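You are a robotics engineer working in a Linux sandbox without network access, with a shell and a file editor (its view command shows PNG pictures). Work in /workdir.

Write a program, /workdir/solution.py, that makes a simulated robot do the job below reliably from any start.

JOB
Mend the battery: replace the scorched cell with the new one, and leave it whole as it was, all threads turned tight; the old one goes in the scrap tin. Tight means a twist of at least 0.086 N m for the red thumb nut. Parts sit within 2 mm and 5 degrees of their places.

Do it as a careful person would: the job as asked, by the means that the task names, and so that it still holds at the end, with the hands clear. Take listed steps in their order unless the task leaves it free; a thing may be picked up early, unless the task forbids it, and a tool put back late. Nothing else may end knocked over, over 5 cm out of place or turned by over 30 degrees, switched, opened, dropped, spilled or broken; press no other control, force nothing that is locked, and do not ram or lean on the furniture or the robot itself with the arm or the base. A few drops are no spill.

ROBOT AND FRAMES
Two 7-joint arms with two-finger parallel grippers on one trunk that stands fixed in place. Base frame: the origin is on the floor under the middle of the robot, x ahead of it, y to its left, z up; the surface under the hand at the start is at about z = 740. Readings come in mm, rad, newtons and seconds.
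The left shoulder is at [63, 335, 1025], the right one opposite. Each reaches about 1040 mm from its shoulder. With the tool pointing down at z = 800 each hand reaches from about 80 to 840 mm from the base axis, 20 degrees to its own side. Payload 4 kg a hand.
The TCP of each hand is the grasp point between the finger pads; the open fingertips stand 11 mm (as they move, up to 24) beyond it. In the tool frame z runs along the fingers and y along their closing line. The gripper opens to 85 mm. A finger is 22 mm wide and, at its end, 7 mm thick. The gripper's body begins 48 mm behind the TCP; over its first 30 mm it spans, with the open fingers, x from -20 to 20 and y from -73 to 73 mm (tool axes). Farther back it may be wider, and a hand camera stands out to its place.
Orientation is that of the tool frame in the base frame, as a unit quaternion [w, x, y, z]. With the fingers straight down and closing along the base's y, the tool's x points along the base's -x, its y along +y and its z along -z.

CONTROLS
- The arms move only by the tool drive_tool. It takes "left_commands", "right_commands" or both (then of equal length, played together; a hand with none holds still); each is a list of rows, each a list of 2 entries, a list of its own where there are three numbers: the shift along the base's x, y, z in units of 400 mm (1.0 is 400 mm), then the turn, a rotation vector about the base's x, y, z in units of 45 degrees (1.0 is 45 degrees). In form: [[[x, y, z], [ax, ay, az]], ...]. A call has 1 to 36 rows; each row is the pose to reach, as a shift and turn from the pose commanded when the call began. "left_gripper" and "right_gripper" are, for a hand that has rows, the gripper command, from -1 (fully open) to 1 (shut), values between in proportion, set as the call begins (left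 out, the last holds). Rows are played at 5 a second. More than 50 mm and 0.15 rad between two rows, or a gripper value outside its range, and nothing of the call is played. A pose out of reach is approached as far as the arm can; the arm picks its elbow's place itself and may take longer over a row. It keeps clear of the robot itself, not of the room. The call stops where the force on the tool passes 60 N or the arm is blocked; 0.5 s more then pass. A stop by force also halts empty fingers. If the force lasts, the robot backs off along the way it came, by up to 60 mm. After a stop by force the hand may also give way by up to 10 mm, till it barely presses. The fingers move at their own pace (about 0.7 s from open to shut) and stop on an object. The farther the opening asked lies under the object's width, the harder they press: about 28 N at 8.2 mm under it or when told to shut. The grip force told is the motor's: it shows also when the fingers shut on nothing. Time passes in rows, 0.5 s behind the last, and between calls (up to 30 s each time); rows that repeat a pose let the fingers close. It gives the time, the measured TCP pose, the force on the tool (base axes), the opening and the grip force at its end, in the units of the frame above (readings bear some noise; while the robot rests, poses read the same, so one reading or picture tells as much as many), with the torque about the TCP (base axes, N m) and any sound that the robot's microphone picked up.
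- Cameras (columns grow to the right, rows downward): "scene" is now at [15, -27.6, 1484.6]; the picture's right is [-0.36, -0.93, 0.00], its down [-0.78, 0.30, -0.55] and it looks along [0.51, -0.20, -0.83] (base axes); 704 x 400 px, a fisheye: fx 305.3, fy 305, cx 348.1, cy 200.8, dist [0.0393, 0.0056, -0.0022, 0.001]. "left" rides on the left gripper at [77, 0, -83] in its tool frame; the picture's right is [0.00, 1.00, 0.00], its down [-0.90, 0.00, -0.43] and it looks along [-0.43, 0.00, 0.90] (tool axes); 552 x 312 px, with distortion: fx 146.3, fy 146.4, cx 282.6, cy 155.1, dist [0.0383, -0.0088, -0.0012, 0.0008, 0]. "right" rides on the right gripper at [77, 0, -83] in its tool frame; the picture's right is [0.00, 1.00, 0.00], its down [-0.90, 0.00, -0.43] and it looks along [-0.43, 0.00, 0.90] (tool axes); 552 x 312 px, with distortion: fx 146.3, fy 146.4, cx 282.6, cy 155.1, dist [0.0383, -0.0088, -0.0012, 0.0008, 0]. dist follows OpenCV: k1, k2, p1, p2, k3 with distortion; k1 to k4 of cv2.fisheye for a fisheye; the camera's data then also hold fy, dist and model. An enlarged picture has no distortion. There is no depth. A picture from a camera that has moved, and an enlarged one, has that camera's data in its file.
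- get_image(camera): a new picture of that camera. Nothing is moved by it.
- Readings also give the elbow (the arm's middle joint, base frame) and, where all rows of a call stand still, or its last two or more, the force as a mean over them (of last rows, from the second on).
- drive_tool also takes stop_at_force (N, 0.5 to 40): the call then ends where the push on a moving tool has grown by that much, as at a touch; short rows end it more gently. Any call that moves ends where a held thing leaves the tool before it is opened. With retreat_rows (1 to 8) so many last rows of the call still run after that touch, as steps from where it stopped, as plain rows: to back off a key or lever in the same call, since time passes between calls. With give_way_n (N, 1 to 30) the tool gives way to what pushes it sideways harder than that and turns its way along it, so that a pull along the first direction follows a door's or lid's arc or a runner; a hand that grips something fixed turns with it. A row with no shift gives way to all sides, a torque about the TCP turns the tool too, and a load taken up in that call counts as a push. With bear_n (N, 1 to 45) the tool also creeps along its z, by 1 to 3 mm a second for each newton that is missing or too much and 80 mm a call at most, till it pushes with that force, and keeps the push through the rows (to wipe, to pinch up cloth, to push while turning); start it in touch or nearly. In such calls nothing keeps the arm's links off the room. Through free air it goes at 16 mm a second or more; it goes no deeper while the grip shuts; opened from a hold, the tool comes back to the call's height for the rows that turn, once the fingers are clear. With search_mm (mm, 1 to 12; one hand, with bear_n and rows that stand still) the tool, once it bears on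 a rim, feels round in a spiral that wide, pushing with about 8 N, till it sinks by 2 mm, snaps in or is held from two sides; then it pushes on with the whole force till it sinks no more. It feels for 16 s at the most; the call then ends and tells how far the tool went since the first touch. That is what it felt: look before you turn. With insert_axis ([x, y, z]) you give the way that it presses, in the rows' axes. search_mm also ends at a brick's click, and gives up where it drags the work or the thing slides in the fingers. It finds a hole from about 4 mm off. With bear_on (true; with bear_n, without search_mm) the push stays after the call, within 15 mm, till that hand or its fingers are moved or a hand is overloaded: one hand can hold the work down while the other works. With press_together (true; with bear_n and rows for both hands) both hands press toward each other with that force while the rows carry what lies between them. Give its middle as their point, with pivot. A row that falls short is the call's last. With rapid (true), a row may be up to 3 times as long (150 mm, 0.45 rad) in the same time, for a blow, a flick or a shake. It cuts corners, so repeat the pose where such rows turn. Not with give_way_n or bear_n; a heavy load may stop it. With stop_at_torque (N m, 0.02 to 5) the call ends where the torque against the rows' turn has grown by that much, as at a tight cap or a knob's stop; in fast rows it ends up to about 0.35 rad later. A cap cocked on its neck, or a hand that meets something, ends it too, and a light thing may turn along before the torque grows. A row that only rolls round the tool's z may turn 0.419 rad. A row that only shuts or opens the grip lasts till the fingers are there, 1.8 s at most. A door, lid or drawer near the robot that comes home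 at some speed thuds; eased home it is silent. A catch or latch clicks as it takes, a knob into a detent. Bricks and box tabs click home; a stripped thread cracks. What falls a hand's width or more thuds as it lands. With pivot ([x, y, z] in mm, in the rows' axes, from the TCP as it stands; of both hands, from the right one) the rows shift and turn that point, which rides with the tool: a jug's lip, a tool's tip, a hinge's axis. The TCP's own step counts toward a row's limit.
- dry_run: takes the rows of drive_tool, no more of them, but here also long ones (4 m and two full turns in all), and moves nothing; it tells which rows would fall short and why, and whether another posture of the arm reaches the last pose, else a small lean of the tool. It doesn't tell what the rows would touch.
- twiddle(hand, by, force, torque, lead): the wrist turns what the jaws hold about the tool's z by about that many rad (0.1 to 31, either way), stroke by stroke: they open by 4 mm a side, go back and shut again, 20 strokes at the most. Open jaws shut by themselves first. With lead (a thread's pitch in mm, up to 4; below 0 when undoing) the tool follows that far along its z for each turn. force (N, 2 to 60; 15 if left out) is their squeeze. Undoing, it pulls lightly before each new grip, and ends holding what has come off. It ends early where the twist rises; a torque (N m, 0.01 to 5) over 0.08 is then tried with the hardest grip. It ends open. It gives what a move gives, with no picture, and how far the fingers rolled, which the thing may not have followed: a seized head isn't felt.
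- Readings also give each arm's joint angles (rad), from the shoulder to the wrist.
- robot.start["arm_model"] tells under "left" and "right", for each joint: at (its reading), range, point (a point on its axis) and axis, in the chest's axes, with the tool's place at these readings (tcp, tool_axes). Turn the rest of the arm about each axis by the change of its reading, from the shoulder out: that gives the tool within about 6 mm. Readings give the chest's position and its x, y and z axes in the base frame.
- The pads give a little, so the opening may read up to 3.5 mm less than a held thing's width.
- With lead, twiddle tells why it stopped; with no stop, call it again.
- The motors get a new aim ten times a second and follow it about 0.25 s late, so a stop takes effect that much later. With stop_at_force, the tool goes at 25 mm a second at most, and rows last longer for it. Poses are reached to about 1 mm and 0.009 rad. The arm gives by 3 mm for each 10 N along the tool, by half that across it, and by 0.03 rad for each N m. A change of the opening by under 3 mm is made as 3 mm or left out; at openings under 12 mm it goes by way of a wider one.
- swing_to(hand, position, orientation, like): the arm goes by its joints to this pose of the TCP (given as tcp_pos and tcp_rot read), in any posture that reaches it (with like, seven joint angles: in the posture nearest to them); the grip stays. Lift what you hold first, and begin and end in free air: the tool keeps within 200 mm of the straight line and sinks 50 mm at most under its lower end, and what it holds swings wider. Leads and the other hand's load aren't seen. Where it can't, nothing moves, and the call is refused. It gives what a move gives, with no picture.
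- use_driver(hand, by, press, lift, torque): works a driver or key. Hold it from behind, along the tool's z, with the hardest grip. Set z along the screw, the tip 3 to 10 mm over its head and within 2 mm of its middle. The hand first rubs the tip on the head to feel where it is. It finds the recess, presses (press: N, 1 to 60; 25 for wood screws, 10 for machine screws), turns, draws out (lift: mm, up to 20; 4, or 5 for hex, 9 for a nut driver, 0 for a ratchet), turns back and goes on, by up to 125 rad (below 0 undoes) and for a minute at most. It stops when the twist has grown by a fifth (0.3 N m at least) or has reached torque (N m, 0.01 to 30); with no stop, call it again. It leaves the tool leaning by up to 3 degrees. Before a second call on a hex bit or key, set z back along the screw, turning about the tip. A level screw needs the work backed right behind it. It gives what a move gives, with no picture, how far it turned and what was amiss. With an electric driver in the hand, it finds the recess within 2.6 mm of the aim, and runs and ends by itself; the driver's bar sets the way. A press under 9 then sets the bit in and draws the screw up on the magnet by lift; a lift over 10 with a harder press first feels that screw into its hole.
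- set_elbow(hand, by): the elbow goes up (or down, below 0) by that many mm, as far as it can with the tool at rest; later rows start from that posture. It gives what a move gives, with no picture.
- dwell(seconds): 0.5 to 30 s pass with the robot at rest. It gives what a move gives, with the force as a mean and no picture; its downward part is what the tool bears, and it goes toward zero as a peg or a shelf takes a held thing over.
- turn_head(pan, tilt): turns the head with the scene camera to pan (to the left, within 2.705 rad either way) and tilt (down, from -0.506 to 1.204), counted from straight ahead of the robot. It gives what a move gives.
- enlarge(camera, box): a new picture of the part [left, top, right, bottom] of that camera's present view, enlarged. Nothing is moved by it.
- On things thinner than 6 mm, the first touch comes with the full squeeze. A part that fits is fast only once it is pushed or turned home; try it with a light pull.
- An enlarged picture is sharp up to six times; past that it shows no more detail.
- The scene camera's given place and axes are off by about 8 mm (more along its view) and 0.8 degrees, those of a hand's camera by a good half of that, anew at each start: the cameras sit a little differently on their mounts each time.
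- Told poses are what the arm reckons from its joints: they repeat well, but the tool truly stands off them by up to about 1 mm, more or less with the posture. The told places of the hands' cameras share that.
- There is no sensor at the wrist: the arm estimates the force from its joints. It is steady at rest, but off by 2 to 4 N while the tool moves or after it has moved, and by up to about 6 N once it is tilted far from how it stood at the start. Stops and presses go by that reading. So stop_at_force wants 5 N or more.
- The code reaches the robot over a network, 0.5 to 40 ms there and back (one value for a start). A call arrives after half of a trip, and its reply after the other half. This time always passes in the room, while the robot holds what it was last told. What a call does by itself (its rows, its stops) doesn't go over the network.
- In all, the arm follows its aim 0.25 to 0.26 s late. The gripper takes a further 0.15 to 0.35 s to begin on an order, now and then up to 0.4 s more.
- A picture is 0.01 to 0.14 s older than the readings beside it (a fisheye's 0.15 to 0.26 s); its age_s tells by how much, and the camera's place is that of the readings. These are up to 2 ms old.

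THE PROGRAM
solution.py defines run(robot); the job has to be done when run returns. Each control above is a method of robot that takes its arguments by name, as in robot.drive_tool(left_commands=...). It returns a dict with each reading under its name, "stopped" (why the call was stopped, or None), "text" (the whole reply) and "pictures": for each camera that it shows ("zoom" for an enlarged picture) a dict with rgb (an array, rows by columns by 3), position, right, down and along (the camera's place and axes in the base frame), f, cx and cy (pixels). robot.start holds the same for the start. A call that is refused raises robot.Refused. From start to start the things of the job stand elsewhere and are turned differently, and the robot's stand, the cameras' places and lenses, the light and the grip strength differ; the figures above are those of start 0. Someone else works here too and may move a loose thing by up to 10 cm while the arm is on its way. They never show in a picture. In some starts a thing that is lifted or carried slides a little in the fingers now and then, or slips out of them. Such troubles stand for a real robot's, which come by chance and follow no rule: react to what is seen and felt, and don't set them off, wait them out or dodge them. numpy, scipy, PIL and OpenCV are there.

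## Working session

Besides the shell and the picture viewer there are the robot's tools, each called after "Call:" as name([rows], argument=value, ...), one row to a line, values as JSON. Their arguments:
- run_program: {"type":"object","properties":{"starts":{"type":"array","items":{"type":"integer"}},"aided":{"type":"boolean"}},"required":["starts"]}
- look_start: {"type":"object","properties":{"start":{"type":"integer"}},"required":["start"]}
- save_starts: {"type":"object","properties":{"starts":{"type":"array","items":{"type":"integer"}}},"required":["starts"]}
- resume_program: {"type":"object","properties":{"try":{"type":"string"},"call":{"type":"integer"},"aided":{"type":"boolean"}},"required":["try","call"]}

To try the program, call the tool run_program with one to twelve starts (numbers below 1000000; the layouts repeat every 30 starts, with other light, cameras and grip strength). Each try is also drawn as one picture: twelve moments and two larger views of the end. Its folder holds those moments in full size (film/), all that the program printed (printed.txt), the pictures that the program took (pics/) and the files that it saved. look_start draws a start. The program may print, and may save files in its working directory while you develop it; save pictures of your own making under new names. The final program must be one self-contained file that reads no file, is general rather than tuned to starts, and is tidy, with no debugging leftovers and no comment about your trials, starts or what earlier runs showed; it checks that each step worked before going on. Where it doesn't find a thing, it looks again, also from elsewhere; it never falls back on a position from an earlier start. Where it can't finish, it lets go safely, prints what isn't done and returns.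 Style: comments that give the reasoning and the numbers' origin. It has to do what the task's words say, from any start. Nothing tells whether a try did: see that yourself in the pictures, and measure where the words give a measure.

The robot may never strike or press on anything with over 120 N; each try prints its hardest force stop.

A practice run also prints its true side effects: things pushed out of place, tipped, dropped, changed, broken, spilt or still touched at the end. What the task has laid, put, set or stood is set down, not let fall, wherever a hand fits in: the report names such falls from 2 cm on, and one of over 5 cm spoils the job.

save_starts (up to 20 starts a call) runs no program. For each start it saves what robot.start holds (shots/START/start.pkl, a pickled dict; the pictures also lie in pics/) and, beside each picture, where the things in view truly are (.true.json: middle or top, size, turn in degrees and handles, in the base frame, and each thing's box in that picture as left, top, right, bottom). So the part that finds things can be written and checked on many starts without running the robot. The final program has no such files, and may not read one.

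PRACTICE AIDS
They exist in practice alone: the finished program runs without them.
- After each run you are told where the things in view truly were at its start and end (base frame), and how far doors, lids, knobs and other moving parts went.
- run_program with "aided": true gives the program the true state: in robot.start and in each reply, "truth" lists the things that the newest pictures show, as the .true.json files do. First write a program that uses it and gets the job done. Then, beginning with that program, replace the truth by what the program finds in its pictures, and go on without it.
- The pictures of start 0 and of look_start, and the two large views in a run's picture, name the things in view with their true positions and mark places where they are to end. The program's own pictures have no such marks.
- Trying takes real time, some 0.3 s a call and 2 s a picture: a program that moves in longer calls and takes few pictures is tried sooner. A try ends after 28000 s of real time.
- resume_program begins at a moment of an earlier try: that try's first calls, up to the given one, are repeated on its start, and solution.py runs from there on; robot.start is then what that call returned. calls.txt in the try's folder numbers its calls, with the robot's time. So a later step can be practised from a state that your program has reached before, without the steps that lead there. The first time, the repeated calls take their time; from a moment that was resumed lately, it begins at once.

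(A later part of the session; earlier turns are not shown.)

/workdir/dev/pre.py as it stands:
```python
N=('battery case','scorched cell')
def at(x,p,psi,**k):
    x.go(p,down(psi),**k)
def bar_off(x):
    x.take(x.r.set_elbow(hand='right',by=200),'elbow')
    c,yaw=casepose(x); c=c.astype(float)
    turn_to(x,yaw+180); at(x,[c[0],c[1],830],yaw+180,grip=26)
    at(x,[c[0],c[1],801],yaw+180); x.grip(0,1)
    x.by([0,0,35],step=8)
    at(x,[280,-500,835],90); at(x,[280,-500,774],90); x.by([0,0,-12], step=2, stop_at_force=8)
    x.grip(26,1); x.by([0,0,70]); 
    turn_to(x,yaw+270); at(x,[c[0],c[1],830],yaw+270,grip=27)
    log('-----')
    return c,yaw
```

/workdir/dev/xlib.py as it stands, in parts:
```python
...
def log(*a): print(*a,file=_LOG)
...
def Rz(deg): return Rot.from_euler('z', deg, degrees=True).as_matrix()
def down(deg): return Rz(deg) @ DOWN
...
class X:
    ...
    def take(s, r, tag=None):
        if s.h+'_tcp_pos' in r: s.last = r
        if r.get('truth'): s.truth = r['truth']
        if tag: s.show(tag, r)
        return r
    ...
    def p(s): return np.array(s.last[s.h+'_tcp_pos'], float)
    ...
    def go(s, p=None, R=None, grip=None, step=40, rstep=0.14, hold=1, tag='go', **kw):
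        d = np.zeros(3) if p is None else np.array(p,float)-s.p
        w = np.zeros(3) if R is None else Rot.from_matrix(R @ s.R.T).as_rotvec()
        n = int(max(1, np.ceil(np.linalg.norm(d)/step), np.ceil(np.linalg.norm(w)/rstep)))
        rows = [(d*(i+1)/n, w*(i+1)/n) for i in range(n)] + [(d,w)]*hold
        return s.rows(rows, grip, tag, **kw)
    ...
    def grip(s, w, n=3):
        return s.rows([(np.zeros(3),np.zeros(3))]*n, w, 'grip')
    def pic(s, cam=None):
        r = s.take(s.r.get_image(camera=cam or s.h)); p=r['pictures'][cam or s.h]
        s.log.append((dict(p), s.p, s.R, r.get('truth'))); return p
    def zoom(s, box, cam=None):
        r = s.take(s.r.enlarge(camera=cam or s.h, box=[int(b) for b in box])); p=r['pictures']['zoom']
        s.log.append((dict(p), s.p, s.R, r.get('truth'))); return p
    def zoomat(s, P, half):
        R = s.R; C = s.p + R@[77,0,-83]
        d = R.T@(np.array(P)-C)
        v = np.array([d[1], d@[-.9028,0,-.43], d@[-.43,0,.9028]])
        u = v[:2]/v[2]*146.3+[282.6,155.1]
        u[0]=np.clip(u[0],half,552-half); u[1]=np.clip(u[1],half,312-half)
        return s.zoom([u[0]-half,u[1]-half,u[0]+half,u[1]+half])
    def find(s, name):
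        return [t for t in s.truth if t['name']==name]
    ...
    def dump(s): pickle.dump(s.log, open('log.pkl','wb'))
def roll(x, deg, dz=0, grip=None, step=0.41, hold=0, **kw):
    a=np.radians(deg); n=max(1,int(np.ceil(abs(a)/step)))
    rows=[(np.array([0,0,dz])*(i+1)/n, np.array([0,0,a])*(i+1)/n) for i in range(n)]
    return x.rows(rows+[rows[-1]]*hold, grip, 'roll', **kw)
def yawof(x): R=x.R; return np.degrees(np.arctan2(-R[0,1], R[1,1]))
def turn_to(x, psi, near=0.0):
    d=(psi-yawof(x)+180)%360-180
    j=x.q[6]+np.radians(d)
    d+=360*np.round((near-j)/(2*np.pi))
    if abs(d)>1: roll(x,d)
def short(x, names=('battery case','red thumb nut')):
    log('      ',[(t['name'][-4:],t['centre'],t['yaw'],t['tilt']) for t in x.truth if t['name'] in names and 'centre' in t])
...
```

```bash
cd /workdir && cut -c1-210 runs/014_start2/log.txt | sed -n 66,175p | sed 's/(. nut., \[330.0, -392.0, 756.0\], -20.0, 0)//; s/z=\[[^]]*\] //'
```

```text
[roll] t=487.9 p=[419.0, -337.1, 814.0] yaw=-6.3 F=[-0.3, 1.1, 0.4] T=[-0.04, -0.09, -0.02] w=21.2 gf=25.6 j7=-2.265  
[grip] t=489.0 p=[419.0, -337.6, 814.1] yaw=-6.3 F=[-0.9, 1.8, 0.3] T=[-0.34, -0.09, 0.03] w=30.4 gf=0.0 j7=-2.264  
[roll] t=491.8 p=[418.4, -337.7, 814.1] yaw=174.0 F=[-0.3, 0.0, 0.2] T=[-0.12, -0.07, 0.1] w=30.4 gf=0.1 j7=-0.579  
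       [('case', [411.0, -398.0, 772.0], -97.0, 0), (' nut', [418.0, -337.0, 795.0], 159.0, 0), ]
[grip] t=493.8 p=[418.3, -337.0, 815.2] yaw=173.7 F=[1.4, -0.6, 0.8] T=[0.1, 0.02, 0.21] w=21.2 gf=25.2 j7=-0.583  
[roll] t=496.5 p=[419.1, -336.5, 815.1] yaw=-6.4 F=[1.1, -0.6, 1.1] T=[-0.03, -0.04, 0.01] w=21.2 gf=24.8 j7=-2.25  
[grip] t=497.6 p=[418.3, -337.6, 815.0] yaw=-6.4 F=[-0.9, -1.7, 2.2] T=[0.26, -0.08, -0.04] w=30.4 gf=0.1 j7=-2.25  
[roll] t=500.4 p=[418.4, -336.7, 814.7] yaw=174.3 F=[1.7, -0.5, 2.0] T=[-0.08, 0.32, -0.03] w=30.4 gf=0.0 j7=-0.473  
       [('case', [411.0, -398.0, 772.0], -97.0, 0), (' nut', [419.0, -337.0, 794.0], -21.0, 0), ]
[grip] t=502.4 p=[418.6, -337.1, 813.5] yaw=173.5 F=[0.6, 0.4, 1.8] T=[0.01, -0.09, 0.05] w=21.2 gf=24.9 j7=-0.487  
---- fine
[roll] t=503.9 p=[419.1, -337.2, 813.5] yaw=158.2 F=[-0.7, -0.6, 0.9] T=[0.1, -0.21, 0.04] w=21.2 gf=25.0 j7=-0.681  
       [('case', [411.0, -398.0, 772.0], -98.0, 0), (' nut', [419.0, -337.0, 794.0], -36.0, 0), ]
[roll] t=505.4 p=[419.1, -336.9, 813.6] yaw=143.4 F=[0.3, 1.2, 2.6] T=[-0.36, 0.06, 0.01] w=21.2 gf=24.8 j7=-0.866  
       [('case', [411.0, -398.0, 772.0], -98.0, 0), (' nut', [419.0, -337.0, 794.0], -51.0, 0), ]
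[roll] t=506.9 p=[419.1, -336.9, 813.6] yaw=128.6 F=[-0.1, 0.8, 1.9] T=[-0.21, -0.01, 0.01] w=21.2 gf=25.0 j7=-1.051  
       [('case', [411.0, -398.0, 772.0], -98.0, 0), (' nut', [419.0, -337.0, 794.0], -66.0, 0), ]
[roll] t=508.4 p=[419.2, -336.9, 813.6] yaw=113.3 F=[0.2, -0.7, 1.1] T=[0.11, 0.0, 0.03] w=21.2 gf=24.9 j7=-1.239  
       [('case', [411.0, -398.0, 772.0], -98.0, 0), (' nut', [419.0, -337.0, 794.0], -81.0, 0), ]
[roll] t=510.0 p=[419.2, -336.9, 813.5] yaw=98.3 F=[-1.3, 1.0, 3.1] T=[-0.25, -0.3, 0.04] w=21.2 gf=24.7 j7=-1.456  
       [('case', [411.0, -398.0, 772.0], -98.0, 0), (' nut', [419.0, -337.0, 794.0], -96.0, 0), ]
[roll] t=511.5 p=[419.3, -336.9, 813.5] yaw=83.5 F=[-0.6, -1.5, 2.2] T=[0.18, 0.0, -0.17] w=21.2 gf=25.0 j7=-1.637  
       [('case', [411.0, -398.0, 772.0], -98.0, 0), (' nut', [419.0, -337.0, 794.0], -111.0, 0), ]
[roll] t=513.0 p=[419.3, -336.9, 813.5] yaw=68.2 F=[-1.3, 0.1, 2.4] T=[-0.21, -0.28, 0.05] w=21.2 gf=25.0 j7=-1.827  
       [('case', [411.0, -398.0, 772.0], -98.0, 0), (' nut', [419.0, -337.0, 794.0], -126.0, 0), ]
[roll] t=514.5 p=[419.4, -337.0, 813.5] yaw=53.6 F=[-0.4, 1.6, 2.0] T=[-0.22, -0.24, 0.09] w=21.2 gf=25.1 j7=-2.009  
       [('case', [411.0, -398.0, 772.0], -98.0, 0), (' nut', [419.0, -337.0, 794.0], -141.0, 0), ]
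[roll] t=516.0 p=[419.4, -337.0, 813.4] yaw=38.5 F=[-0.5, -1.4, 2.1] T=[-0.06, -0.12, -0.02] w=21.2 gf=25.0 j7=-2.197  
       [('case', [411.0, -398.0, 772.0], -98.0, 0), (' nut', [419.0, -337.0, 794.0], -156.0, 0), ]
[roll] t=517.5 p=[419.4, -337.0, 813.4] yaw=23.5 F=[1.5, -2.2, 1.0] T=[0.04, 0.11, 0.01] w=21.2 gf=25.2 j7=-2.386  
       [('case', [411.0, -398.0, 772.0], -98.0, 0), (' nut', [419.0, -337.0, 794.0], -171.0, 0), ]
[roll] t=519.1 p=[419.4, -337.1, 813.4] yaw=8.4 F=[-0.2, -1.9, 3.2] T=[0.13, -0.07, 0.01] w=21.2 gf=24.9 j7=-2.604  
       [('case', [411.0, -398.0, 772.0], -98.0, 0), (' nut', [419.0, -337.0, 794.0], 174.0, 0), ]
[roll] t=520.6 p=[419.4, -337.1, 813.4] yaw=-6.7 F=[-0.7, -1.1, 1.8] T=[0.11, -0.17, 0.05] w=21.2 gf=24.5 j7=-2.796  
       [('case', [411.0, -398.0, 772.0], -98.0, 0), (' nut', [419.0, -337.0, 794.0], 159.0, 0), ]
[grip] t=521.5 p=[419.4, -337.1, 813.4] yaw=-6.7 F=[-0.9, -1.0, 1.7] T=[0.11, -0.17, 0.06] w=30.4 gf=0.0 j7=-2.796  
[roll] t=524.4 p=[418.7, -337.2, 813.9] yaw=173.6 F=[1.8, -1.9, 0.0] T=[0.18, 0.17, 0.06] w=30.4 gf=0.0 j7=-0.595  
[grip] t=526.4 p=[419.1, -337.1, 813.8] yaw=173.9 F=[1.2, -0.8, 2.2] T=[-0.07, 0.09, 0.0] w=21.2 gf=24.9 j7=-0.585  
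[roll] t=527.9 p=[419.1, -337.1, 813.8] yaw=159.3 F=[-0.3, -1.2, 1.5] T=[-0.19, -0.04, 0.08] w=21.2 gf=25.4 j7=-0.771  
       [('case', [411.0, -398.0, 772.0], -98.0, 0), (' nut', [419.0, -337.0, 794.0], 144.0, 0), ]
[roll] t=529.4 p=[419.1, -337.1, 813.8] yaw=143.8 F=[0.6, -0.3, 2.2] T=[0.05, 0.03, 0.09] w=21.2 gf=25.0 j7=-0.963  
       [('case', [411.0, -398.0, 772.0], -98.0, 0), (' nut', [419.0, -337.0, 794.0], 129.0, 0), ]
[roll] t=530.9 p=[419.1, -337.0, 813.8] yaw=128.9 F=[-3.2, -1.2, 0.4] T=[-0.05, -0.61, -0.16] w=21.2 gf=25.1 j7=-1.15  
       [('case', [411.0, -398.0, 772.0], -98.0, 0), (' nut', [419.0, -337.0, 794.0], 114.0, 0), ]
[roll] t=532.4 p=[419.2, -337.0, 813.7] yaw=114.0 F=[0.2, 0.5, 3.0] T=[-0.19, 0.21, 0.01] w=21.2 gf=25.1 j7=-1.335  
       [('case', [411.0, -398.0, 772.0], -98.0, 0), (' nut', [419.0, -337.0, 794.0], 99.0, 0), ]
[roll] t=533.9 p=[419.2, -337.0, 813.7] yaw=99.0 F=[-0.8, 0.1, 0.4] T=[0.03, -0.19, 0.02] w=21.2 gf=24.6 j7=-1.546  
       [('case', [411.0, -398.0, 772.0], -98.0, 0), (' nut', [419.0, -337.0, 794.0], 84.0, 0), ]
[roll] t=535.5 p=[419.2, -337.0, 813.7] yaw=83.7 F=[-0.4, 0.4, 1.1] T=[-0.25, -0.11, -0.14] w=21.2 gf=25.1 j7=-1.737  
       [('case', [411.0, -398.0, 772.0], -98.0, 0), (' nut', [419.0, -337.0, 794.0], 69.0, 0), ]
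[roll] t=537.0 p=[419.3, -337.0, 813.7] yaw=68.9 F=[0.5, 0.7, 0.9] T=[-0.25, 0.1, 0.15] w=21.2 gf=25.4 j7=-1.92  
       [('case', [411.0, -398.0, 772.0], -98.0, 0), (' nut', [419.0, -337.0, 794.0], 54.0, 0), ]
[roll] t=538.5 p=[419.3, -337.0, 813.7] yaw=54.1 F=[-0.9, 0.4, 2.9] T=[-0.28, -0.17, -0.19] w=21.2 gf=25.2 j7=-2.105  
       [('case', [411.0, -398.0, 772.0], -98.0, 0), (' nut', [419.0, -337.0, 793.0], 39.0, 0), ]
[roll] t=540.0 p=[419.3, -337.0, 813.6] yaw=38.9 F=[-0.7, -1.7, 0.8] T=[0.22, -0.15, 0.07] w=21.2 gf=25.1 j7=-2.311  
       [('case', [411.0, -398.0, 772.0], -98.0, 0), (' nut', [419.0, -337.0, 793.0], 24.0, 0), ]
[roll] t=541.5 p=[419.4, -337.0, 813.6] yaw=23.7 F=[-1.5, -0.9, 0.6] T=[0.06, -0.32, 0.05] w=21.2 gf=25.5 j7=-2.501  
       [('case', [411.0, -398.0, 772.0], -98.0, 0), (' nut', [419.0, -337.0, 793.0], 9.0, 0), ]
[roll] t=543.0 p=[419.4, -337.0, 813.6] yaw=8.8 F=[-0.4, -1.2, 2.1] T=[0.03, -0.12, 0.16] w=21.2 gf=25.2 j7=-2.686  
       [('case', [411.0, -398.0, 772.0], -98.0, 0), (' nut', [419.0, -337.0, 793.0], -6.0, 0), ]
[roll] t=544.6 p=[419.6, -337.0, 813.6] yaw=-6.3 F=[1.2, 0.8, 1.9] T=[-0.1, 0.15, 0.01] w=21.2 gf=25.1 j7=-2.803  
       [('case', [411.0, -398.0, 772.0], -98.0, 0), (' nut', [420.0, -337.0, 793.0], -21.0, 0), ]
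[grip] t=545.5 p=[419.5, -337.1, 813.6] yaw=-6.3 F=[1.0, 0.8, 1.9] T=[-0.1, 0.15, 0.02] w=30.4 gf=0.1 j7=-2.803  
[roll] t=548.4 p=[419.3, -337.6, 813.4] yaw=174.0 F=[0.8, -0.5, 1.7] T=[-0.07, 0.17, 0.05] w=30.4 gf=0.1 j7=-0.661  
[grip] t=550.4 p=[419.9, -336.9, 813.2] yaw=173.8 F=[0.6, -1.7, 1.8] T=[-0.13, -0.01, 0.14] w=21.2 gf=25.1 j7=-0.653  
[roll] t=551.9 p=[419.7, -337.0, 813.2] yaw=158.8 F=[-1.0, 0.0, 0.1] T=[-0.21, -0.06, 0.04] w=21.2 gf=24.9 j7=-0.841  
       [('case', [411.0, -398.0, 772.0], -98.0, 0), (' nut', [420.0, -336.0, 793.0], -36.0, 0), ]
[roll] t=553.4 p=[420.0, -336.8, 813.2] yaw=143.9 F=[-1.1, -1.3, 1.3] T=[0.1, -0.14, 0.19] w=21.2 gf=24.3 j7=-1.03  
       [('case', [411.0, -398.0, 772.0], -98.0, 0), (' nut', [420.0, -336.0, 793.0], -50.0, 0), ]
[roll] t=554.9 p=[420.7, -336.9, 813.1] yaw=129.1 F=[0.0, -0.4, 2.8] T=[-0.26, -0.15, 0.22] w=21.6 gf=25.5 j7=-1.21  
       [('case', [411.0, -397.0, 772.0], -100.0, 0), (' nut', [421.0, -336.0, 793.0], -62.0, 0), ]
[roll] t=556.4 p=[419.7, -336.4, 813.0] yaw=114.0 F=[-0.8, 0.6, 1.6] T=[0.04, -0.08, 0.03] w=21.6 gf=25.1 j7=-1.429  
       [('case', [399.0, -394.0, 772.0], -110.0, 0), (' nut', [420.0, -336.0, 793.0], -73.0, 0), ]
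[grip] t=557.5 p=[419.7, -336.5, 813.0] yaw=114.0 F=[-1.2, 0.1, 1.6] T=[0.04, -0.09, -0.03] w=29.6 gf=0.0 j7=-1.429  
[by] t=558.4 p=[420.2, -336.7, 852.8] yaw=114.0 F=[-1.2, -0.4, -0.2] T=[0.01, -0.22, 0.02] w=29.6 gf=0.0 j7=-1.374  
[roll] t=559.4 p=[420.3, -336.6, 852.6] yaw=89.8 F=[1.7, -0.1, 1.1] T=[-0.17, 0.27, 0.03] w=29.6 gf=0.0 j7=-1.707  
---- second
[go] t=560.7 p=[329.1, -392.1, 845.3] yaw=90.1 F=[0.2, 1.2, 2.0] T=[-0.37, 0.21, 0.02] w=29.6 gf=0.0 j7=-1.52  
[go] t=561.8 p=[329.4, -391.7, 799.7] yaw=90.2 F=[0.1, 2.1, 1.1] T=[-0.38, 0.09, -0.02] w=37.6 gf=0.2 j7=-1.59  
[go] t=563.3 p=[327.8, -390.5, 780.3] yaw=89.8 F=[-7.2, 4.3, 14.2] T=[-0.21, -0.38, -0.07] w=39.2 gf=0.1 j7=-1.604  
[grip] t=568.8 p=[334.6, -391.0, 781.5] yaw=89.8 F=[3.0, 4.1, 14.7] T=[-0.28, 0.03, 0.06] w=25.2 gf=15.7 j7=-1.613  
[by] t=569.9 p=[331.4, -391.6, 841.7] yaw=89.6 F=[-0.7, -1.1, 0.1] T=[0.14, -0.15, -0.01] w=0.0 gf=22.1 j7=-1.517  
[go] t=571.0 p=[377.3, -453.2, 840.4] yaw=90.2 F=[-0.6, 0.1, 0.7] T=[-0.15, -0.08, 0.11] w=0.0 gf=22.8 j7=-1.382  
[roll] t=572.6 p=[378.2, -452.8, 841.0] yaw=174.4 F=[0.1, -1.5, 0.7] T=[0.13, -0.05, -0.03] w=0.0 gf=23.3 j7=-0.424  
[go] t=573.5 p=[377.1, -452.5, 841.2] yaw=173.8 F=[-0.8, 0.5, 2.0] T=[-0.29, -0.12, 0.08] w=0.0 gf=22.7 j7=-0.436  
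[go] t=575.0 p=[378.4, -451.9, 824.3] yaw=173.8 F=[0.6, -0.3, 2.7] T=[-0.09, 0.19, 0.0] w=0.0 gf=23.1 j7=-0.487  
       [('case', [398.0, -395.0, 772.0], -110.0, 0), (' nut', [420.0, -337.0, 793.0], -73.0, 0), (' nut', [338.0, -392.0, 756.0], -15.0, 0)]
[by] t=578.1 p=[377.1, -452.1, 817.3] yaw=173.7 F=[-1.1, -2.2, 0.1] T=[0.13, -0.16, 0.04] w=0.0 gf=22.8 j7=-0.508 stopped in row 13 (right hand): the force on the tool changed by as much as was 
       [('case', [399.0, -395.0, 772.0], -110.0, 0), (' nut', [420.0, -337.0, 793.0], -73.0, 0), (' nut', [338.0, -392.0, 756.0], -15.0, 0)]
[roll] t=580.8 p=[377.0, -452.3, 817.5] yaw=-6.7 F=[-1.0, 1.9, 4.7] T=[-0.26, -0.02, -0.03] w=0.0 gf=22.6 j7=-2.094  
[grip] t=582.1 p=[377.0, -452.3, 816.5] yaw=-6.2 F=[-0.1, -0.1, 1.8] T=[-0.2, 0.05, 0.01] w=30.0 gf=0.0 j7=-2.087  
[roll] t=584.9 p=[377.3, -452.6, 817.0] yaw=174.2 F=[-0.6, -0.2, 0.6] T=[-0.12, -0.04, 0.05] w=30.0 gf=0.0 j7=-0.361  
       [('case', [399.0, -395.0, 772.0], -110.0, 0), (' nut', [420.0, -337.0, 793.0], -73.0, 0), (' nut', [338.0, -392.0, 756.0], -15.0, 0)]
[grip] t=587.4 p=[368.3, -427.4, 812.6] yaw=172.8 F=[-1.6, -1.6, 9.0] T=[-0.37, 0.05, 0.17] w=12.8 gf=4.3 j7=-0.541  ['stops so far: 1, the hardest at 85 N']
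[roll] t=590.1 p=[371.4, -429.4, 812.4] yaw=-7.0 F=[4.6, -5.2, 8.3] T=[-0.23, 0.19, 0.12] w=12.4 gf=2.2 j7=-2.51  ['stops so far: 1, the hardest at 85 N']
[grip] t=591.6 p=[371.1, -429.6, 812.4] yaw=-7.0 F=[0.2, -0.5, -0.2] T=[0.03, 0.1, 0.09] w=29.6 gf=0.1 j7=-2.51  ['stops so far: 1, the hardest at 85 N']
[roll] t=594.3 p=[371.7, -426.2, 812.1] yaw=172.8 F=[2.8, 0.8, 10.9] T=[0.35, -0.06, -0.04] w=30.4 gf=1.8 j7=-0.525  ['stops so far: 1, the hardest at 85 N']
       [('case', [388.0, -374.0, 772.0], -110.0, 0), (' nut', [409.0, -315.0, 793.0], -73.0, 0), (' nut', [327.0, -385.0, 756.0], 8.0, 0)]
[grip] t=596.4 p=[370.2, -417.4, 812.7] yaw=173.1 F=[-0.7, 3.6, 5.5] T=[-0.24, -0.03, 0.11] w=12.0 gf=0.8 j7=-0.571  ['stops so far: 2, the hardest at 93 N']
[roll] t=599.0 p=[372.1, -419.8, 812.8] yaw=-7.2 F=[2.9, -0.6, 8.9] T=[0.03, -0.13, -0.02] w=11.6 gf=0.1 j7=-2.475  ['stops so far: 2, the hardest at 93 N']
[grip] t=600.6 p=[371.9, -420.0, 812.9] yaw=-7.4 F=[0.7, -0.6, 1.9] T=[0.02, -0.07, 0.16] w=29.6 gf=0.1 j7=-2.478  ['stops so far: 2, the hardest at 93 N']
[roll] t=603.2 p=[372.0, -418.3, 812.4] yaw=173.1 F=[0.7, -0.5, 6.4] T=[0.16, -0.16, 0.05] w=30.0 gf=0.2 j7=-0.567  ['stops so far: 2, the hardest at 93 N']
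       [('case', [379.0, -365.0, 772.0], -111.0, 0), (' nut', [401.0, -308.0, 793.0], -74.0, 0), (' nut', [315.0, -372.0, 756.0], 77.0, 0)]
[grip] t=605.6 p=[362.8, -405.6, 812.9] yaw=172.9 F=[-0.5, 0.2, 7.1] T=[0.45, 0.29, 0.07] w=12.4 gf=0.4 j7=-0.588  ['stops so far: 3, the hardest at 93 N']
[roll] t=608.3 p=[364.4, -407.4, 812.9] yaw=-7.6 F=[2.9, 0.6, 5.3] T=[-0.24, -0.09, 0.11] w=12.0 gf=0.0 j7=-2.452  ['stops so far: 3, the hardest at 93 N']
[grip] t=610.0 p=[364.4, -407.0, 812.9] yaw=-7.4 F=[0.8, 1.1, 0.5] T=[-0.09, 0.06, -0.01] w=30.0 gf=0.1 j7=-2.457  ['stops so far: 3, the hardest at 93 N']
[roll] t=612.7 p=[362.2, -405.8, 812.5] yaw=172.9 F=[-1.1, 2.6, 4.5] T=[-0.17, 0.05, -0.12] w=30.8 gf=2.0 j7=-0.55  ['stops so far: 3, the hardest at 93 N']
       [('case', [337.0, -380.0, 772.0], -51.0, 0), (' nut', [281.0, -396.0, 751.0], -74.0, 89)]
[grip] t=616.1 p=[352.3, -399.6, 812.6] yaw=173.9 F=[1.3, 4.8, 6.7] T=[0.09, 0.28, -0.01] w=12.4 gf=2.8 j7=-0.997  ['stops so far: 4, the hardest at 93 N']
[roll] t=618.7 p=[353.4, -402.2, 812.8] yaw=-6.3 F=[2.5, -0.5, 7.3] T=[-0.04, -0.06, 0.09] w=11.2 gf=0.1 j7=-2.819  ['stops so far: 4, the hardest at 93 N']
```

```bash
cd /workdir && grep -n '550.4 s' runs/014_start2/calls.txt; cat > dev/m.py <<'E'
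def T(x,name): return [t for t in x.find(name) if 'centre' in t]
def run(robot):
    x = X(robot); x.v=False
    x.pic(); short(x)
    r=x.take(robot.twiddle(hand='right',by=3.1,lead=0.8,torque=0.15),'twiddle'); log(r['text'][-900:]); x.pic(); short(x)
E
cat dev/xlib.py dev/pre.py dev/kin.py dev/m.py > solution.py
```

```text
374:374 550.4 s drive_tool
```

Call:
resume_program(try="014_start2", call=374, aided=true)

```text
start 2: the program ran to its end; ended at 562 s after 3 calls; force stops 0; side effects: none; picture: runs/015_start2/film.png
truly, at the start (base frame, mm): battery case middle [418.0, -406.0, 772.0], turned -102.0 degrees; battery case lid middle [418.0, -406.0, 797.0], turned -102.0 degrees; cell middle [573.0, -406.0, 759.0], turned -19.0 degrees; red thumb nut middle [431.0, -345.0, 793.0], turned -102.0 degrees; red thumb nut middle [405.0, -466.0, 793.0], turned -102.0 degrees; scrap tin top [411.0, -618.0, 754.0], turned -74.0 degrees; scrap tin middle [411.0, -618.0, 761.0], turned -74.0 degrees; green kit board middle [439.0, -479.0, 748.0], turned -91.0 degrees; label middle [475.0, -190.0, 816.0], turned -90.0 degrees; mailer right lid wing middle [550.0, -50.0, 741.0], turned to 0.0 degrees (shut 90.0, open 0.0); label feeder middle [536.0, -190.0, 777.0], turned -90.0 degrees; mailer right back ear middle [462.0, -60.0, 741.0], turned to 0.0 degrees (shut 90.0, open 0.0); mailer lid middle [549.0, 50.0, 741.0], turned to -0.0 degrees (shut 90.0, open 0.0); mailer back wall middle [463.0, 50.0, 741.0], turned to -0.0 degrees (shut 90.0, open 0.0); mailer tuck flap middle [632.0, 50.0, 741.0], turned to -0.0 degrees (shut 90.0, open 0.0); mailer leaflet middle [786.0, 50.0, 873.0], turned -90.0 degrees
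truly, at the end (base frame, mm): battery case middle [403.0, -396.0, 772.0], turned -104.0 degrees; white clamp bar middle [279.0, -499.0, 744.0], turned -90.0 degrees; battery case lid middle [404.0, -396.0, 797.0], turned -104.0 degrees; cell middle [412.0, -361.0, 765.0], turned -104.0 degrees; cell middle [572.0, -406.0, 759.0], turned -19.0 degrees; red thumb nut middle [418.0, -336.0, 793.0], turned -58.0 degrees; red thumb nut middle [330.0, -392.0, 756.0], turned -20.0 degrees; scorched cell middle [397.0, -623.0, 763.0], turned 16.0 degrees; scrap tin top [411.0, -619.0, 754.0], turned -74.0 degrees; microcontroller middle [375.0, -212.0, 748.0], turned -4.0 degrees; label middle [475.0, -190.0, 816.0], turned -90.0 degrees; green kit board middle [439.0, -479.0, 748.0], turned -91.0 degrees; label feeder middle [536.0, -190.0, 777.0], turned -90.0 degrees; mailer right inner wall middle [375.0, -139.0, 741.0], turned to 0.0 degrees (shut 90.0, open 0.0); mailer right wall top middle [375.0, -105.0, 741.0], turned to 0.0 degrees (shut 90.0, open 0.0); mailer right outer wall middle [375.0, -70.0, 741.0], turned to -0.0 degrees (shut 90.0, open 0.0)
truly, parts that move: mailer right lid wing turns from 90 (shut) to 0 (open) degrees: 0 at the start, 0 to 0 on the way, 0 at the end; mailer right back ear turns from 90 (shut) to 0 (open) degrees: 0 at the start, 0 to 0 on the way, 0 at the end; mailer lid turns from 90 (shut) to 0 (open) degrees: -0 at the start, -0 to -0 on the way, -0 at the end; mailer back wall turns from 90 (shut) to 0 (open) degrees: -0 at the start, -0 to -0 on the way, -0 at the end; mailer tuck flap turns from 90 (shut) to 0 (open) degrees: -0 at the start, -0 to -0 on the way, -0 at the end; mailer right inner wall turns from 90 (shut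) to 0 (open) degrees: 0 at the start, 0 to 0 on the way, 0 at the end; mailer right wall top turns from 90 (shut) to 0 (open) degrees: 0 at the start, 0 to 0 on the way, 0 at the end; mailer right outer wall turns from 90 (shut) to 0 (open) degrees: -0 at the start, -0 to -0 on the way, -0 at the end
```

```bash
cd /workdir && cut -c1-900 runs/015_start2/log.txt
```

```text
       [('case', [404.0, -398.0, 772.0], -103.0, 0), (' nut', [418.0, -337.0, 793.0], -21.0, 0)]
[twiddle] t=562.2 p=[419.6, -338.0, 819.7] yaw=136.3 z=[-0.13  0.3 ] F=[-0.6, -0.2, 1.6] T=[0.01, -0.24, 0.12] w=32.4 gf=0.0 j7=-1.304 the twist at the wrist rose to the torque asked for ['fingers rolled: 0.384', 'strokes: 2']
[412.5, -102.8, 986.5]
left_tcp_rot: [0.299, 0.675, -0.577, 0.351]
left_wrist_force: [-1.2, -1.5, -1.5]
left_mean force: [-1.21, -1.5, -1.47]
left_torque: [-0.12, -0.18, 0.06]
left_grip_width: 76.4
left_grip_force: 0.1
left_joint angles: [0.339, 0.424, -0.248, 2.056, 1.52, -0.586, -0.848]
left_elbow: [224.0, 277.9, 1409.1]
right_tcp_pos: [419.6, -338.0, 819.7]
right_tcp_rot: [-0.002, 0.928, -0.372, -0.002]
right_wrist_force: [-0.6, -0.2, 1.6]
right_mean force: [-0.72, -0.16, 1.53]
right_torque: [0.01, -0.24, 0.12]
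right_grip_width: 32.4
right_grip_force: 0.0
right_joint angles: [-0.497, 0.586, -0.648, 2.089, 0.574, 0.649, -1.304]
right_elbow: [259.0, -445.0, 1376.9]
chest position: [-0.1, -0.1, 1024.7]
chest axes: [[1.0, 0.0, 0.0], [0.0, 1.0, 0.0], [0.0, 0.0, 1.0]]
head pan, tilt: [-0.75, 0.852]
fingers rolled: 0.384
strokes: 2
stopped: the twist at the wrist rose to the torque asked for
       [('case', [403.0, -396.0, 772.0], -104.0, 0), (' nut', [418.0, -336.0, 793.0], -58.0, 0), (' nut', [330.0, -392.0, 756.0], -20.0, 0)]
```

```bash
cd /workdir && cat > dev/m.py <<'E'
def T(x,name): return [t for t in x.find(name) if 'centre' in t]
def nutat(x):
    c2=T(x,'red thumb nut'); return min(c2,key=lambda t:np.linalg.norm(np.array(t['centre'][:2])-x.p[:2]))['centre']
def centre(x,psi):
    turn_to(x,psi); x.pic(); n=nutat(x); x.go([n[0],n[1],n[2]+19.8],down(psi),tag=None)
def run(robot):
    x = X(robot); x.v=False
    x.pic(); short(x)
    roll(x,-20); x.grip(30,1)
    for i in range(3):
        centre(x,0); x.grip(12,1); roll(x,180,dz=0.4); x.grip(30,1)
    centre(x,174); short(x)
    for by,tq in ((3.1,.15),(3.1,.15),(3.1,.15),(3.1,.15),(3.1,.15),(1,.2),(1,.25),(1,.35)):
        r=x.take(robot.twiddle(hand='right',by=by,lead=0.8,torque=tq),'twiddle %s'%tq); x.pic(); short(x)
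        centre(x,174)
    x.grip(0,1)
    for F in (10,20,30):
        rows=[(np.zeros(3),np.array([0,0,-0.1*(i+1)])) for i in range(4)]
        x.rows(rows+rows[-1:]*2,None,'bear%d'%F,bear_n=F); x.pic(); short(x)
E
cat dev/xlib.py dev/pre.py dev/kin.py dev/m.py > solution.py
```

```text
(no output)
```

Call:
resume_program(try="014_start2", call=374, aided=true)

```text
start 2: the program ran to its end; ended at 688 s after 71 calls; force stops 0; side effects: pack lid is still touched; pack case nut is still touched; picture: runs/016_start2/film.png
truly, at the start (base frame, mm): battery case middle [418.0, -406.0, 772.0], turned -102.0 degrees; battery case lid middle [418.0, -406.0, 797.0], turned -102.0 degrees; cell middle [573.0, -406.0, 759.0], turned -19.0 degrees; red thumb nut middle [431.0, -345.0, 793.0], turned -102.0 degrees; red thumb nut middle [405.0, -466.0, 793.0], turned -102.0 degrees; scrap tin top [411.0, -618.0, 754.0], turned -74.0 degrees; scrap tin middle [411.0, -618.0, 761.0], turned -74.0 degrees; green kit board middle [439.0, -479.0, 748.0], turned -91.0 degrees; label middle [475.0, -190.0, 816.0], turned -90.0 degrees; mailer right lid wing middle [550.0, -50.0, 741.0], turned to 0.0 degrees (shut 90.0, open 0.0); label feeder middle [536.0, -190.0, 777.0], turned -90.0 degrees; mailer right back ear middle [462.0, -60.0, 741.0], turned to 0.0 degrees (shut 90.0, open 0.0); mailer lid middle [549.0, 50.0, 741.0], turned to -0.0 degrees (shut 90.0, open 0.0); mailer back wall middle [463.0, 50.0, 741.0], turned to -0.0 degrees (shut 90.0, open 0.0); mailer tuck flap middle [632.0, 50.0, 741.0], turned to -0.0 degrees (shut 90.0, open 0.0); mailer leaflet middle [786.0, 50.0, 873.0], turned -90.0 degrees
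truly, at the end (base frame, mm): battery case middle [356.0, -312.0, 771.0], turned 158.0 degrees; white clamp bar middle [279.0, -499.0, 744.0], turned -90.0 degrees; battery case lid middle [357.0, -312.0, 797.0], turned 158.0 degrees; cell middle [572.0, -406.0, 759.0], turned -19.0 degrees; red thumb nut middle [414.0, -335.0, 793.0], turned -170.0 degrees; red thumb nut middle [270.0, -227.0, 751.0], turned -86.0 degrees; scorched cell middle [397.0, -623.0, 763.0], turned 16.0 degrees; scrap tin top [411.0, -619.0, 754.0], turned -74.0 degrees; microcontroller middle [375.0, -212.0, 748.0], turned -4.0 degrees; green kit board middle [439.0, -479.0, 748.0], turned -91.0 degrees; label middle [475.0, -190.0, 816.0], turned -90.0 degrees; label feeder middle [536.0, -190.0, 777.0], turned -90.0 degrees; mailer right inner wall middle [375.0, -139.0, 741.0], turned to 0.0 degrees (shut 90.0, open 0.0); mailer right wall top middle [375.0, -105.0, 741.0], turned to 0.0 degrees (shut 90.0, open 0.0); mailer right outer wall middle [375.0, -70.0, 741.0], turned to -0.0 degrees (shut 90.0, open 0.0); mailer right back ear middle [462.0, -60.0, 741.0], turned to 0.0 degrees (shut 90.0, open 0.0)
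truly, parts that move: mailer right lid wing turns from 90 (shut) to 0 (open) degrees: 0 at the start, 0 to 0 on the way, 0 at the end; mailer right back ear turns from 90 (shut) to 0 (open) degrees: 0 at the start, 0 to 0 on the way, 0 at the end; mailer lid turns from 90 (shut) to 0 (open) degrees: -0 at the start, -0 to -0 on the way, -0 at the end; mailer back wall turns from 90 (shut) to 0 (open) degrees: -0 at the start, -0 to -0 on the way, -0 at the end; mailer tuck flap turns from 90 (shut) to 0 (open) degrees: -0 at the start, -0 to -0 on the way, -0 at the end; mailer right inner wall turns from 90 (shut) to 0 (open) degrees: 0 at the start, 0 to 0 on the way, 0 at the end; mailer right wall top turns from 90 (shut) to 0 (open) degrees: 0 at the start, 0 to 0 on the way, 0 at the end; mailer right outer wall turns from 90 (shut) to 0 (open) degrees: -0 at the start, -0 to -0 on the way, -0 at the end
```

```bash
cd /workdir && cut -c1-330 runs/016_start2/log.txt | grep -v '^\[grip\|^\[roll' | sed 's/(. nut., \[330.0, -392.0, 756.0\], -20.0, 0)//; s/z=\[[^]]*\] //'
```

```text
       [('case', [404.0, -398.0, 772.0], -103.0, 0), (' nut', [418.0, -337.0, 793.0], -21.0, 0), ]
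       [('case', [404.0, -393.0, 772.0], -101.0, 0), (' nut', [416.0, -333.0, 794.0], -176.0, 0), ]
[twiddle 0.15] t=588.9 p=[417.6, -333.4, 813.3] yaw=-3.4 F=[0.4, -1.3, 1.6] T=[0.07, -0.01, 0.02] w=32.4 gf=0.1 j7=-2.257  ['fingers rolled: 3.107', 'strokes: 2']
       [('case', [404.0, -393.0, 772.0], -101.0, 0), (' nut', [416.0, -333.0, 793.0], 9.0, 0), ]
[twiddle 0.15] t=607.4 p=[416.3, -332.9, 813.2] yaw=144.1 F=[0.3, 1.1, 1.3] T=[-0.3, 0.04, -0.05] w=32.4 gf=0.1 j7=-0.909 the twist at the wrist rose to the torque asked for ['fingers rolled: 0.733', 'strokes: 2']
       [('case', [404.0, -393.0, 772.0], -101.0, 0), (' nut', [416.0, -332.0, 793.0], -51.0, 0), ]
[twiddle 0.15] t=620.6 p=[415.7, -332.2, 812.7] yaw=170.9 F=[1.6, -0.5, 1.4] T=[0.19, 0.22, -0.03] w=32.4 gf=0.0 j7=-0.555 the twist at the wrist rose to the torque asked for ['fingers rolled: 0.035', 'strokes: 2']
       [('case', [404.0, -393.0, 772.0], -101.0, 0), (' nut', [416.0, -332.0, 793.0], -54.0, 0), ]
[twiddle 0.15] t=633.8 p=[415.4, -332.0, 812.9] yaw=168.7 F=[-0.1, -0.3, 2.0] T=[0.17, -0.03, 0.02] w=32.4 gf=0.0 j7=-0.574 the twist at the wrist rose to the torque asked for ['fingers rolled: 0.035', 'strokes: 2']
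       [('case', [404.0, -393.0, 772.0], -100.0, 0), (' nut', [416.0, -332.0, 793.0], -56.0, 0), ]
[twiddle 0.15] t=646.6 p=[415.3, -332.2, 812.9] yaw=167.3 F=[-0.4, 0.5, 0.2] T=[-0.1, 0.0, -0.09] w=33.6 gf=0.0 j7=-0.581 the twist at the wrist rose to the torque asked for ['fingers rolled: 0.052', 'strokes: 2']
       [('case', [404.0, -393.0, 772.0], -100.0, 0), (' nut', [415.0, -332.0, 793.0], -57.0, 0), ]
[twiddle 0.2] t=660.1 p=[415.1, -331.7, 812.8] yaw=159.7 F=[-1.8, -0.6, 1.8] T=[-0.05, -0.08, -0.01] w=33.6 gf=0.1 j7=-0.668 the twist at the wrist rose to the torque asked for ['fingers rolled: 0.192', 'strokes: 2']
       [('case', [400.0, -391.0, 772.0], -103.0, 0), (' nut', [414.0, -331.0, 793.0], -64.0, 0), ]
[twiddle 0.25] t=670.1 p=[414.5, -332.0, 813.7] yaw=116.2 F=[-0.9, 0.0, 0.9] T=[-0.16, -0.17, -0.1] w=33.6 gf=0.1 j7=-1.007  ['fingers rolled: 0.995', 'strokes: 1']
       [('case', [371.0, -376.0, 772.0], -136.0, 0), (' nut', [415.0, -332.0, 793.0], -101.0, 0), (' nut', [302.0, -369.0, 756.0], -7.0, 0)]
[twiddle 0.35] t=679.5 p=[415.4, -332.8, 812.7] yaw=116.4 F=[-1.8, -0.1, 2.2] T=[-0.24, -0.37, 0.14] w=33.2 gf=0.0 j7=-1.171  ['fingers rolled: 0.995', 'strokes: 1']
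       [('case', [351.0, -344.0, 772.0], -171.0, 0), (' nut', [412.0, -335.0, 793.0], -138.0, 0), (' nut', [270.0, -227.0, 751.0], -86.0, 90)]
[bear10] t=684.5 p=[412.7, -335.7, 811.3] yaw=151.5 F=[0.3, -1.1, 11.3] T=[-0.25, 0.16, 0.31] w=22.0 gf=27.8 j7=-0.901  
       [('case', [350.0, -338.0, 772.0], -177.0, 0), (' nut', [412.0, -335.0, 793.0], -145.0, 0), (' nut', [270.0, -227.0, 751.0], -86.0, 90)]
[bear20] t=686.2 p=[412.3, -335.9, 811.3] yaw=128.8 F=[-5.4, 0.3, 21.9] T=[-0.21, -0.06, 0.37] w=21.2 gf=27.4 j7=-1.18  
       [('case', [350.0, -327.0, 772.0], 173.0, 0), (' nut', [412.0, -335.0, 793.0], -155.0, 0), (' nut', [270.0, -227.0, 751.0], -86.0, 90)]
[bear30] t=687.9 p=[413.7, -336.9, 811.3] yaw=106.1 F=[-4.4, -1.8, 30.5] T=[-0.32, 0.06, 0.64] w=21.6 gf=27.5 j7=-1.454  
       [('case', [356.0, -312.0, 771.0], 158.0, 1), (' nut', [414.0, -335.0, 793.0], -170.0, 1), (' nut', [270.0, -227.0, 751.0], -86.0, 90)]
```

```bash
cd /workdir && python3 - <<'E'
import pickle, json, glob, numpy as np
np.set_printoptions(precision=2,suppress=True,linewidth=200)
for s in range(30):
    d=pickle.load(open(f'shots/{s}/start.pkl','rb'))
    T={}
    for f in glob.glob(f'shots/{s}/**/*.true.json',recursive=True):
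        for t in json.load(open(f))['things']:
            if 'centre' in t: T[t['name']]=t
    g=lambda n: (tuple(int(v) for v in T[n]['centre'][:2])+(int(T[n].get('yaw',0)),)) if n in T else None
    print(s,'R',np.array(d['right_tcp_pos']).astype(int),'j7',d['right_joint angles'][6],'L',np.array(d['left_tcp_pos']).astype(int),'case',g('battery case'),'tin',g('scrap tin'),'cell',g('cell'),'board',g('green kit board'))
E
```

```text
0 R [ 257 -380 1055] j7 -2.363 L [ 375  -21 1051] case (400, -468, -85) tin None cell (535, -355, 88) board None
1 R [ 488 -514 1069] j7 -2.442 L [ 538  -70 1073] case (404, -343, -77) tin (389, -548, -42) cell (545, -385, -144) board (424, -421, -102)
2 R [ 473 -585 1016] j7 -2.386 L [ 543  -37 1064] case (418, -406, -102) tin (411, -618, -74) cell (573, -406, -19) board (439, -479, -91)
3 R [ 462 -594 1059] j7 -2.36 L [ 450  -90 1050] case (462, -510, -86) tin (583, -601, 115) cell (527, -358, -127) board (522, -506, -92)
4 R [ 417 -555 1064] j7 -2.424 L [ 373  -43 1036] case (403, -557, -94) tin None cell (403, -423, -161) board (438, -475, -92)
5 R [ 463 -592 1029] j7 -2.367 L [ 376   -1 1092] case (368, -444, -78) tin (424, -608, -83) cell (556, -339, -88) board (423, -471, -94)
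6 R [ 398 -493 1102] j7 -2.581 L [ 376    0 1035] case (472, -565, -82) tin None cell (518, -413, -176) board None
7 R [ 414 -520  996] j7 -2.419 L [ 376  -16 1057] case (370, -423, -76) tin (492, -441, -90) cell (491, -317, -84) board (406, -416, -84)
8 R [ 467 -589 1048] j7 -2.372 L [ 543  -13 1064] case (469, -516, -81) tin (642, -503, -128) cell (670, -337, 74) board (521, -494, -91)
9 R [ 481 -503 1041] j7 -2.475 L [ 543  -11 1063] case (430, -461, -96) tin (588, -524, -140) cell (497, -616, 179) board (474, -474, -91)
10 R [ 470 -546 1027] j7 -2.435 L [373 -46 995] case (439, -497, -66) tin None cell (539, -329, 67) board (498, -467, -92)
11 R [ 484 -575  995] j7 -2.409 L [ 454  -67 1101] case (435, -574, -79) tin (561, -603, -174) cell (462, -439, 126) board (472, -519, -95)
12 R [ 485 -532 1065] j7 -2.412 L [ 375  -35 1041] case (437, -553, -105) tin (448, -397, -76) cell (590, -439, -3) board (470, -532, -80)
13 R [ 424 -558 1089] j7 -2.433 L [ 543  -17 1083] case (395, -475, -53) tin (549, -430, 37) cell (481, -320, -162) board (443, -437, -89)
14 R [ 407 -476 1095] j7 -2.56 L [ 543   -7 1069] case (443, -512, -72) tin None cell (488, -325, 8) board None
15 R [ 408 -520 1101] j7 -2.52 L [375 -18 995] case (383, -532, -80) tin None cell (514, -366, 148) board None
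16 R [ 407 -552 1024] j7 -2.409 L [ 374  -37 1086] case (367, -554, -81) tin (509, -602, -85) cell (527, -454, 164) board (399, -512, -85)
17 R [ 445 -527 1050] j7 -2.45 L [ 372  -48 1090] case (495, -547, -81) tin (482, -364, 32) cell (600, -539, 2) board (549, -499, -89)
18 R [ 326 -494 1037] j7 -2.574 L [ 543  -28 1074] case (454, -508, -79) tin None cell (654, -397, 141) board (479, -482, -93)
19 R [ 392 -545  998] j7 -2.402 L [ 455  -62 1102] case (389, -516, -63) tin (587, -515, -117) cell (498, -559, -177) board (449, -493, -81)
20 R [ 460 -595 1021] j7 -2.377 L [ 374  -35 1017] case (431, -407, -95) tin None cell (449, -602, 34) board (471, -451, -91)
21 R [ 467 -589 1017] j7 -2.375 L [ 451  -89 1046] case (431, -534, -82) tin (592, -481, -147) cell (419, -401, 72) board (462, -467, -97)
22 R [ 500 -560 1008] j7 -2.435 L [ 538  -72 1055] case (450, -403, -56) tin (594, -453, -95) cell (693, -316, 27) board (477, -458, -93)
23 R [ 446 -595  993] j7 -2.379 L [ 543    0 1069] case (410, -428, -141) tin (439, -626, -111) cell (360, -565, -43) board (442, -509, -96)
24 R [ 428 -456 1063] j7 -2.587 L [ 374  -38 1040] case (429, -412, -65) tin (492, -559, 152) cell (587, -438, 163) board (461, -469, -81)
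25 R [ 474 -521 1046] j7 -2.477 L [ 376   -6 1020] case (400, -446, -64) tin (527, -503, -89) cell (567, -313, 6) board None
26 R [ 399 -575 1025] j7 -2.393 L [ 452  -86 1057] case (397, -331, -86) tin (465, -514, -115) cell (495, -364, 79) board (432, -410, -93)
27 R [ 481 -578 1057] j7 -2.395 L [ 374  -34 1024] case (435, -463, -105) tin (464, -643, 151) cell (678, -443, -172) board (498, -537, -94)
28 R [ 406 -505 1101] j7 -2.553 L [ 373  -48 1030] case (425, -537, -98) tin None cell (376, -397, -51) board None
29 R [ 509 -553 1022] j7 -2.416 L [ 541  -43 1063] case (413, -532, -78) tin (536, -515, 175) cell (558, -383, 176) board (431, -479, -85)
```

```bash
cd /workdir && cat > dev/m.py <<'E'
def T(x,name): return [t for t in x.find(name) if 'centre' in t]
def slow(x,psi):
    d=psi-yawof(x); d=(d+180)%360-180 if abs(d)>200 else d
    roll(x,d,step=0.2)
def run(robot):
    x = X(robot); x.v=True
    L=X(robot,'left'); L.go([375,100,1060],tag=None); x.last=L.last
    x.pic()
    x.go([450,-450,1020],down(0)); slow(x,90); x.take(robot.set_elbow(hand='right',by=200),'elbow')
    seen={}
    for y in (-370,-510):
        at(x,[470,y,1020],90); x.pic()
        for t in x.truth:
            if 'centre' in t: seen[t['name']]=t
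        x.zoom([138,20,414,176]); 
    c=np.array(seen['battery case']['centre'],float); yaw=seen['battery case']['yaw']
    at(x,[c[0],c[1],930],90); x.zoomat(c,60)
    at(x,[c[0],c[1],845],90); x.pic(); x.zoomat(c,80)
    slow(x,180); x.zoomat(c,80); x.take(robot.set_elbow(hand='right',by=200),'elbow'); x.zoomat(c,80)
    slow(x,90); slow(x,0); x.zoomat(c,80)
    slow(x,90); slow(x,180)
    a=Rz(yaw)@[1,0,0]; s=c+62*a
    at(x,[s[0],s[1],835],180,grip=30); x.pic(); x.zoomat([s[0],s[1],793],26)
    roll(x,-180,step=0.2); x.zoomat([s[0],s[1],793],26); roll(x,180,step=0.2); x.zoomat([s[0],s[1],793],26)
    roll(x,-180,step=0.2); roll(x,180,step=0.2); roll(x,-180,step=0.41); roll(x,180,step=0.41)
    x.by([0,0,30],grip=0); slow(x,90); x.pic()
    for name in ('scrap tin','cell'):
        if name in seen:
            p=np.array(seen[name]['centre'],float)
            at(x,[p[0],p[1],880],90,grip=60); x.pic(); x.zoomat(p,60)
    x.dump()
E
cat dev/xlib.py dev/pre.py dev/kin.py dev/m.py > solution.py
```

```text
(no output)
```

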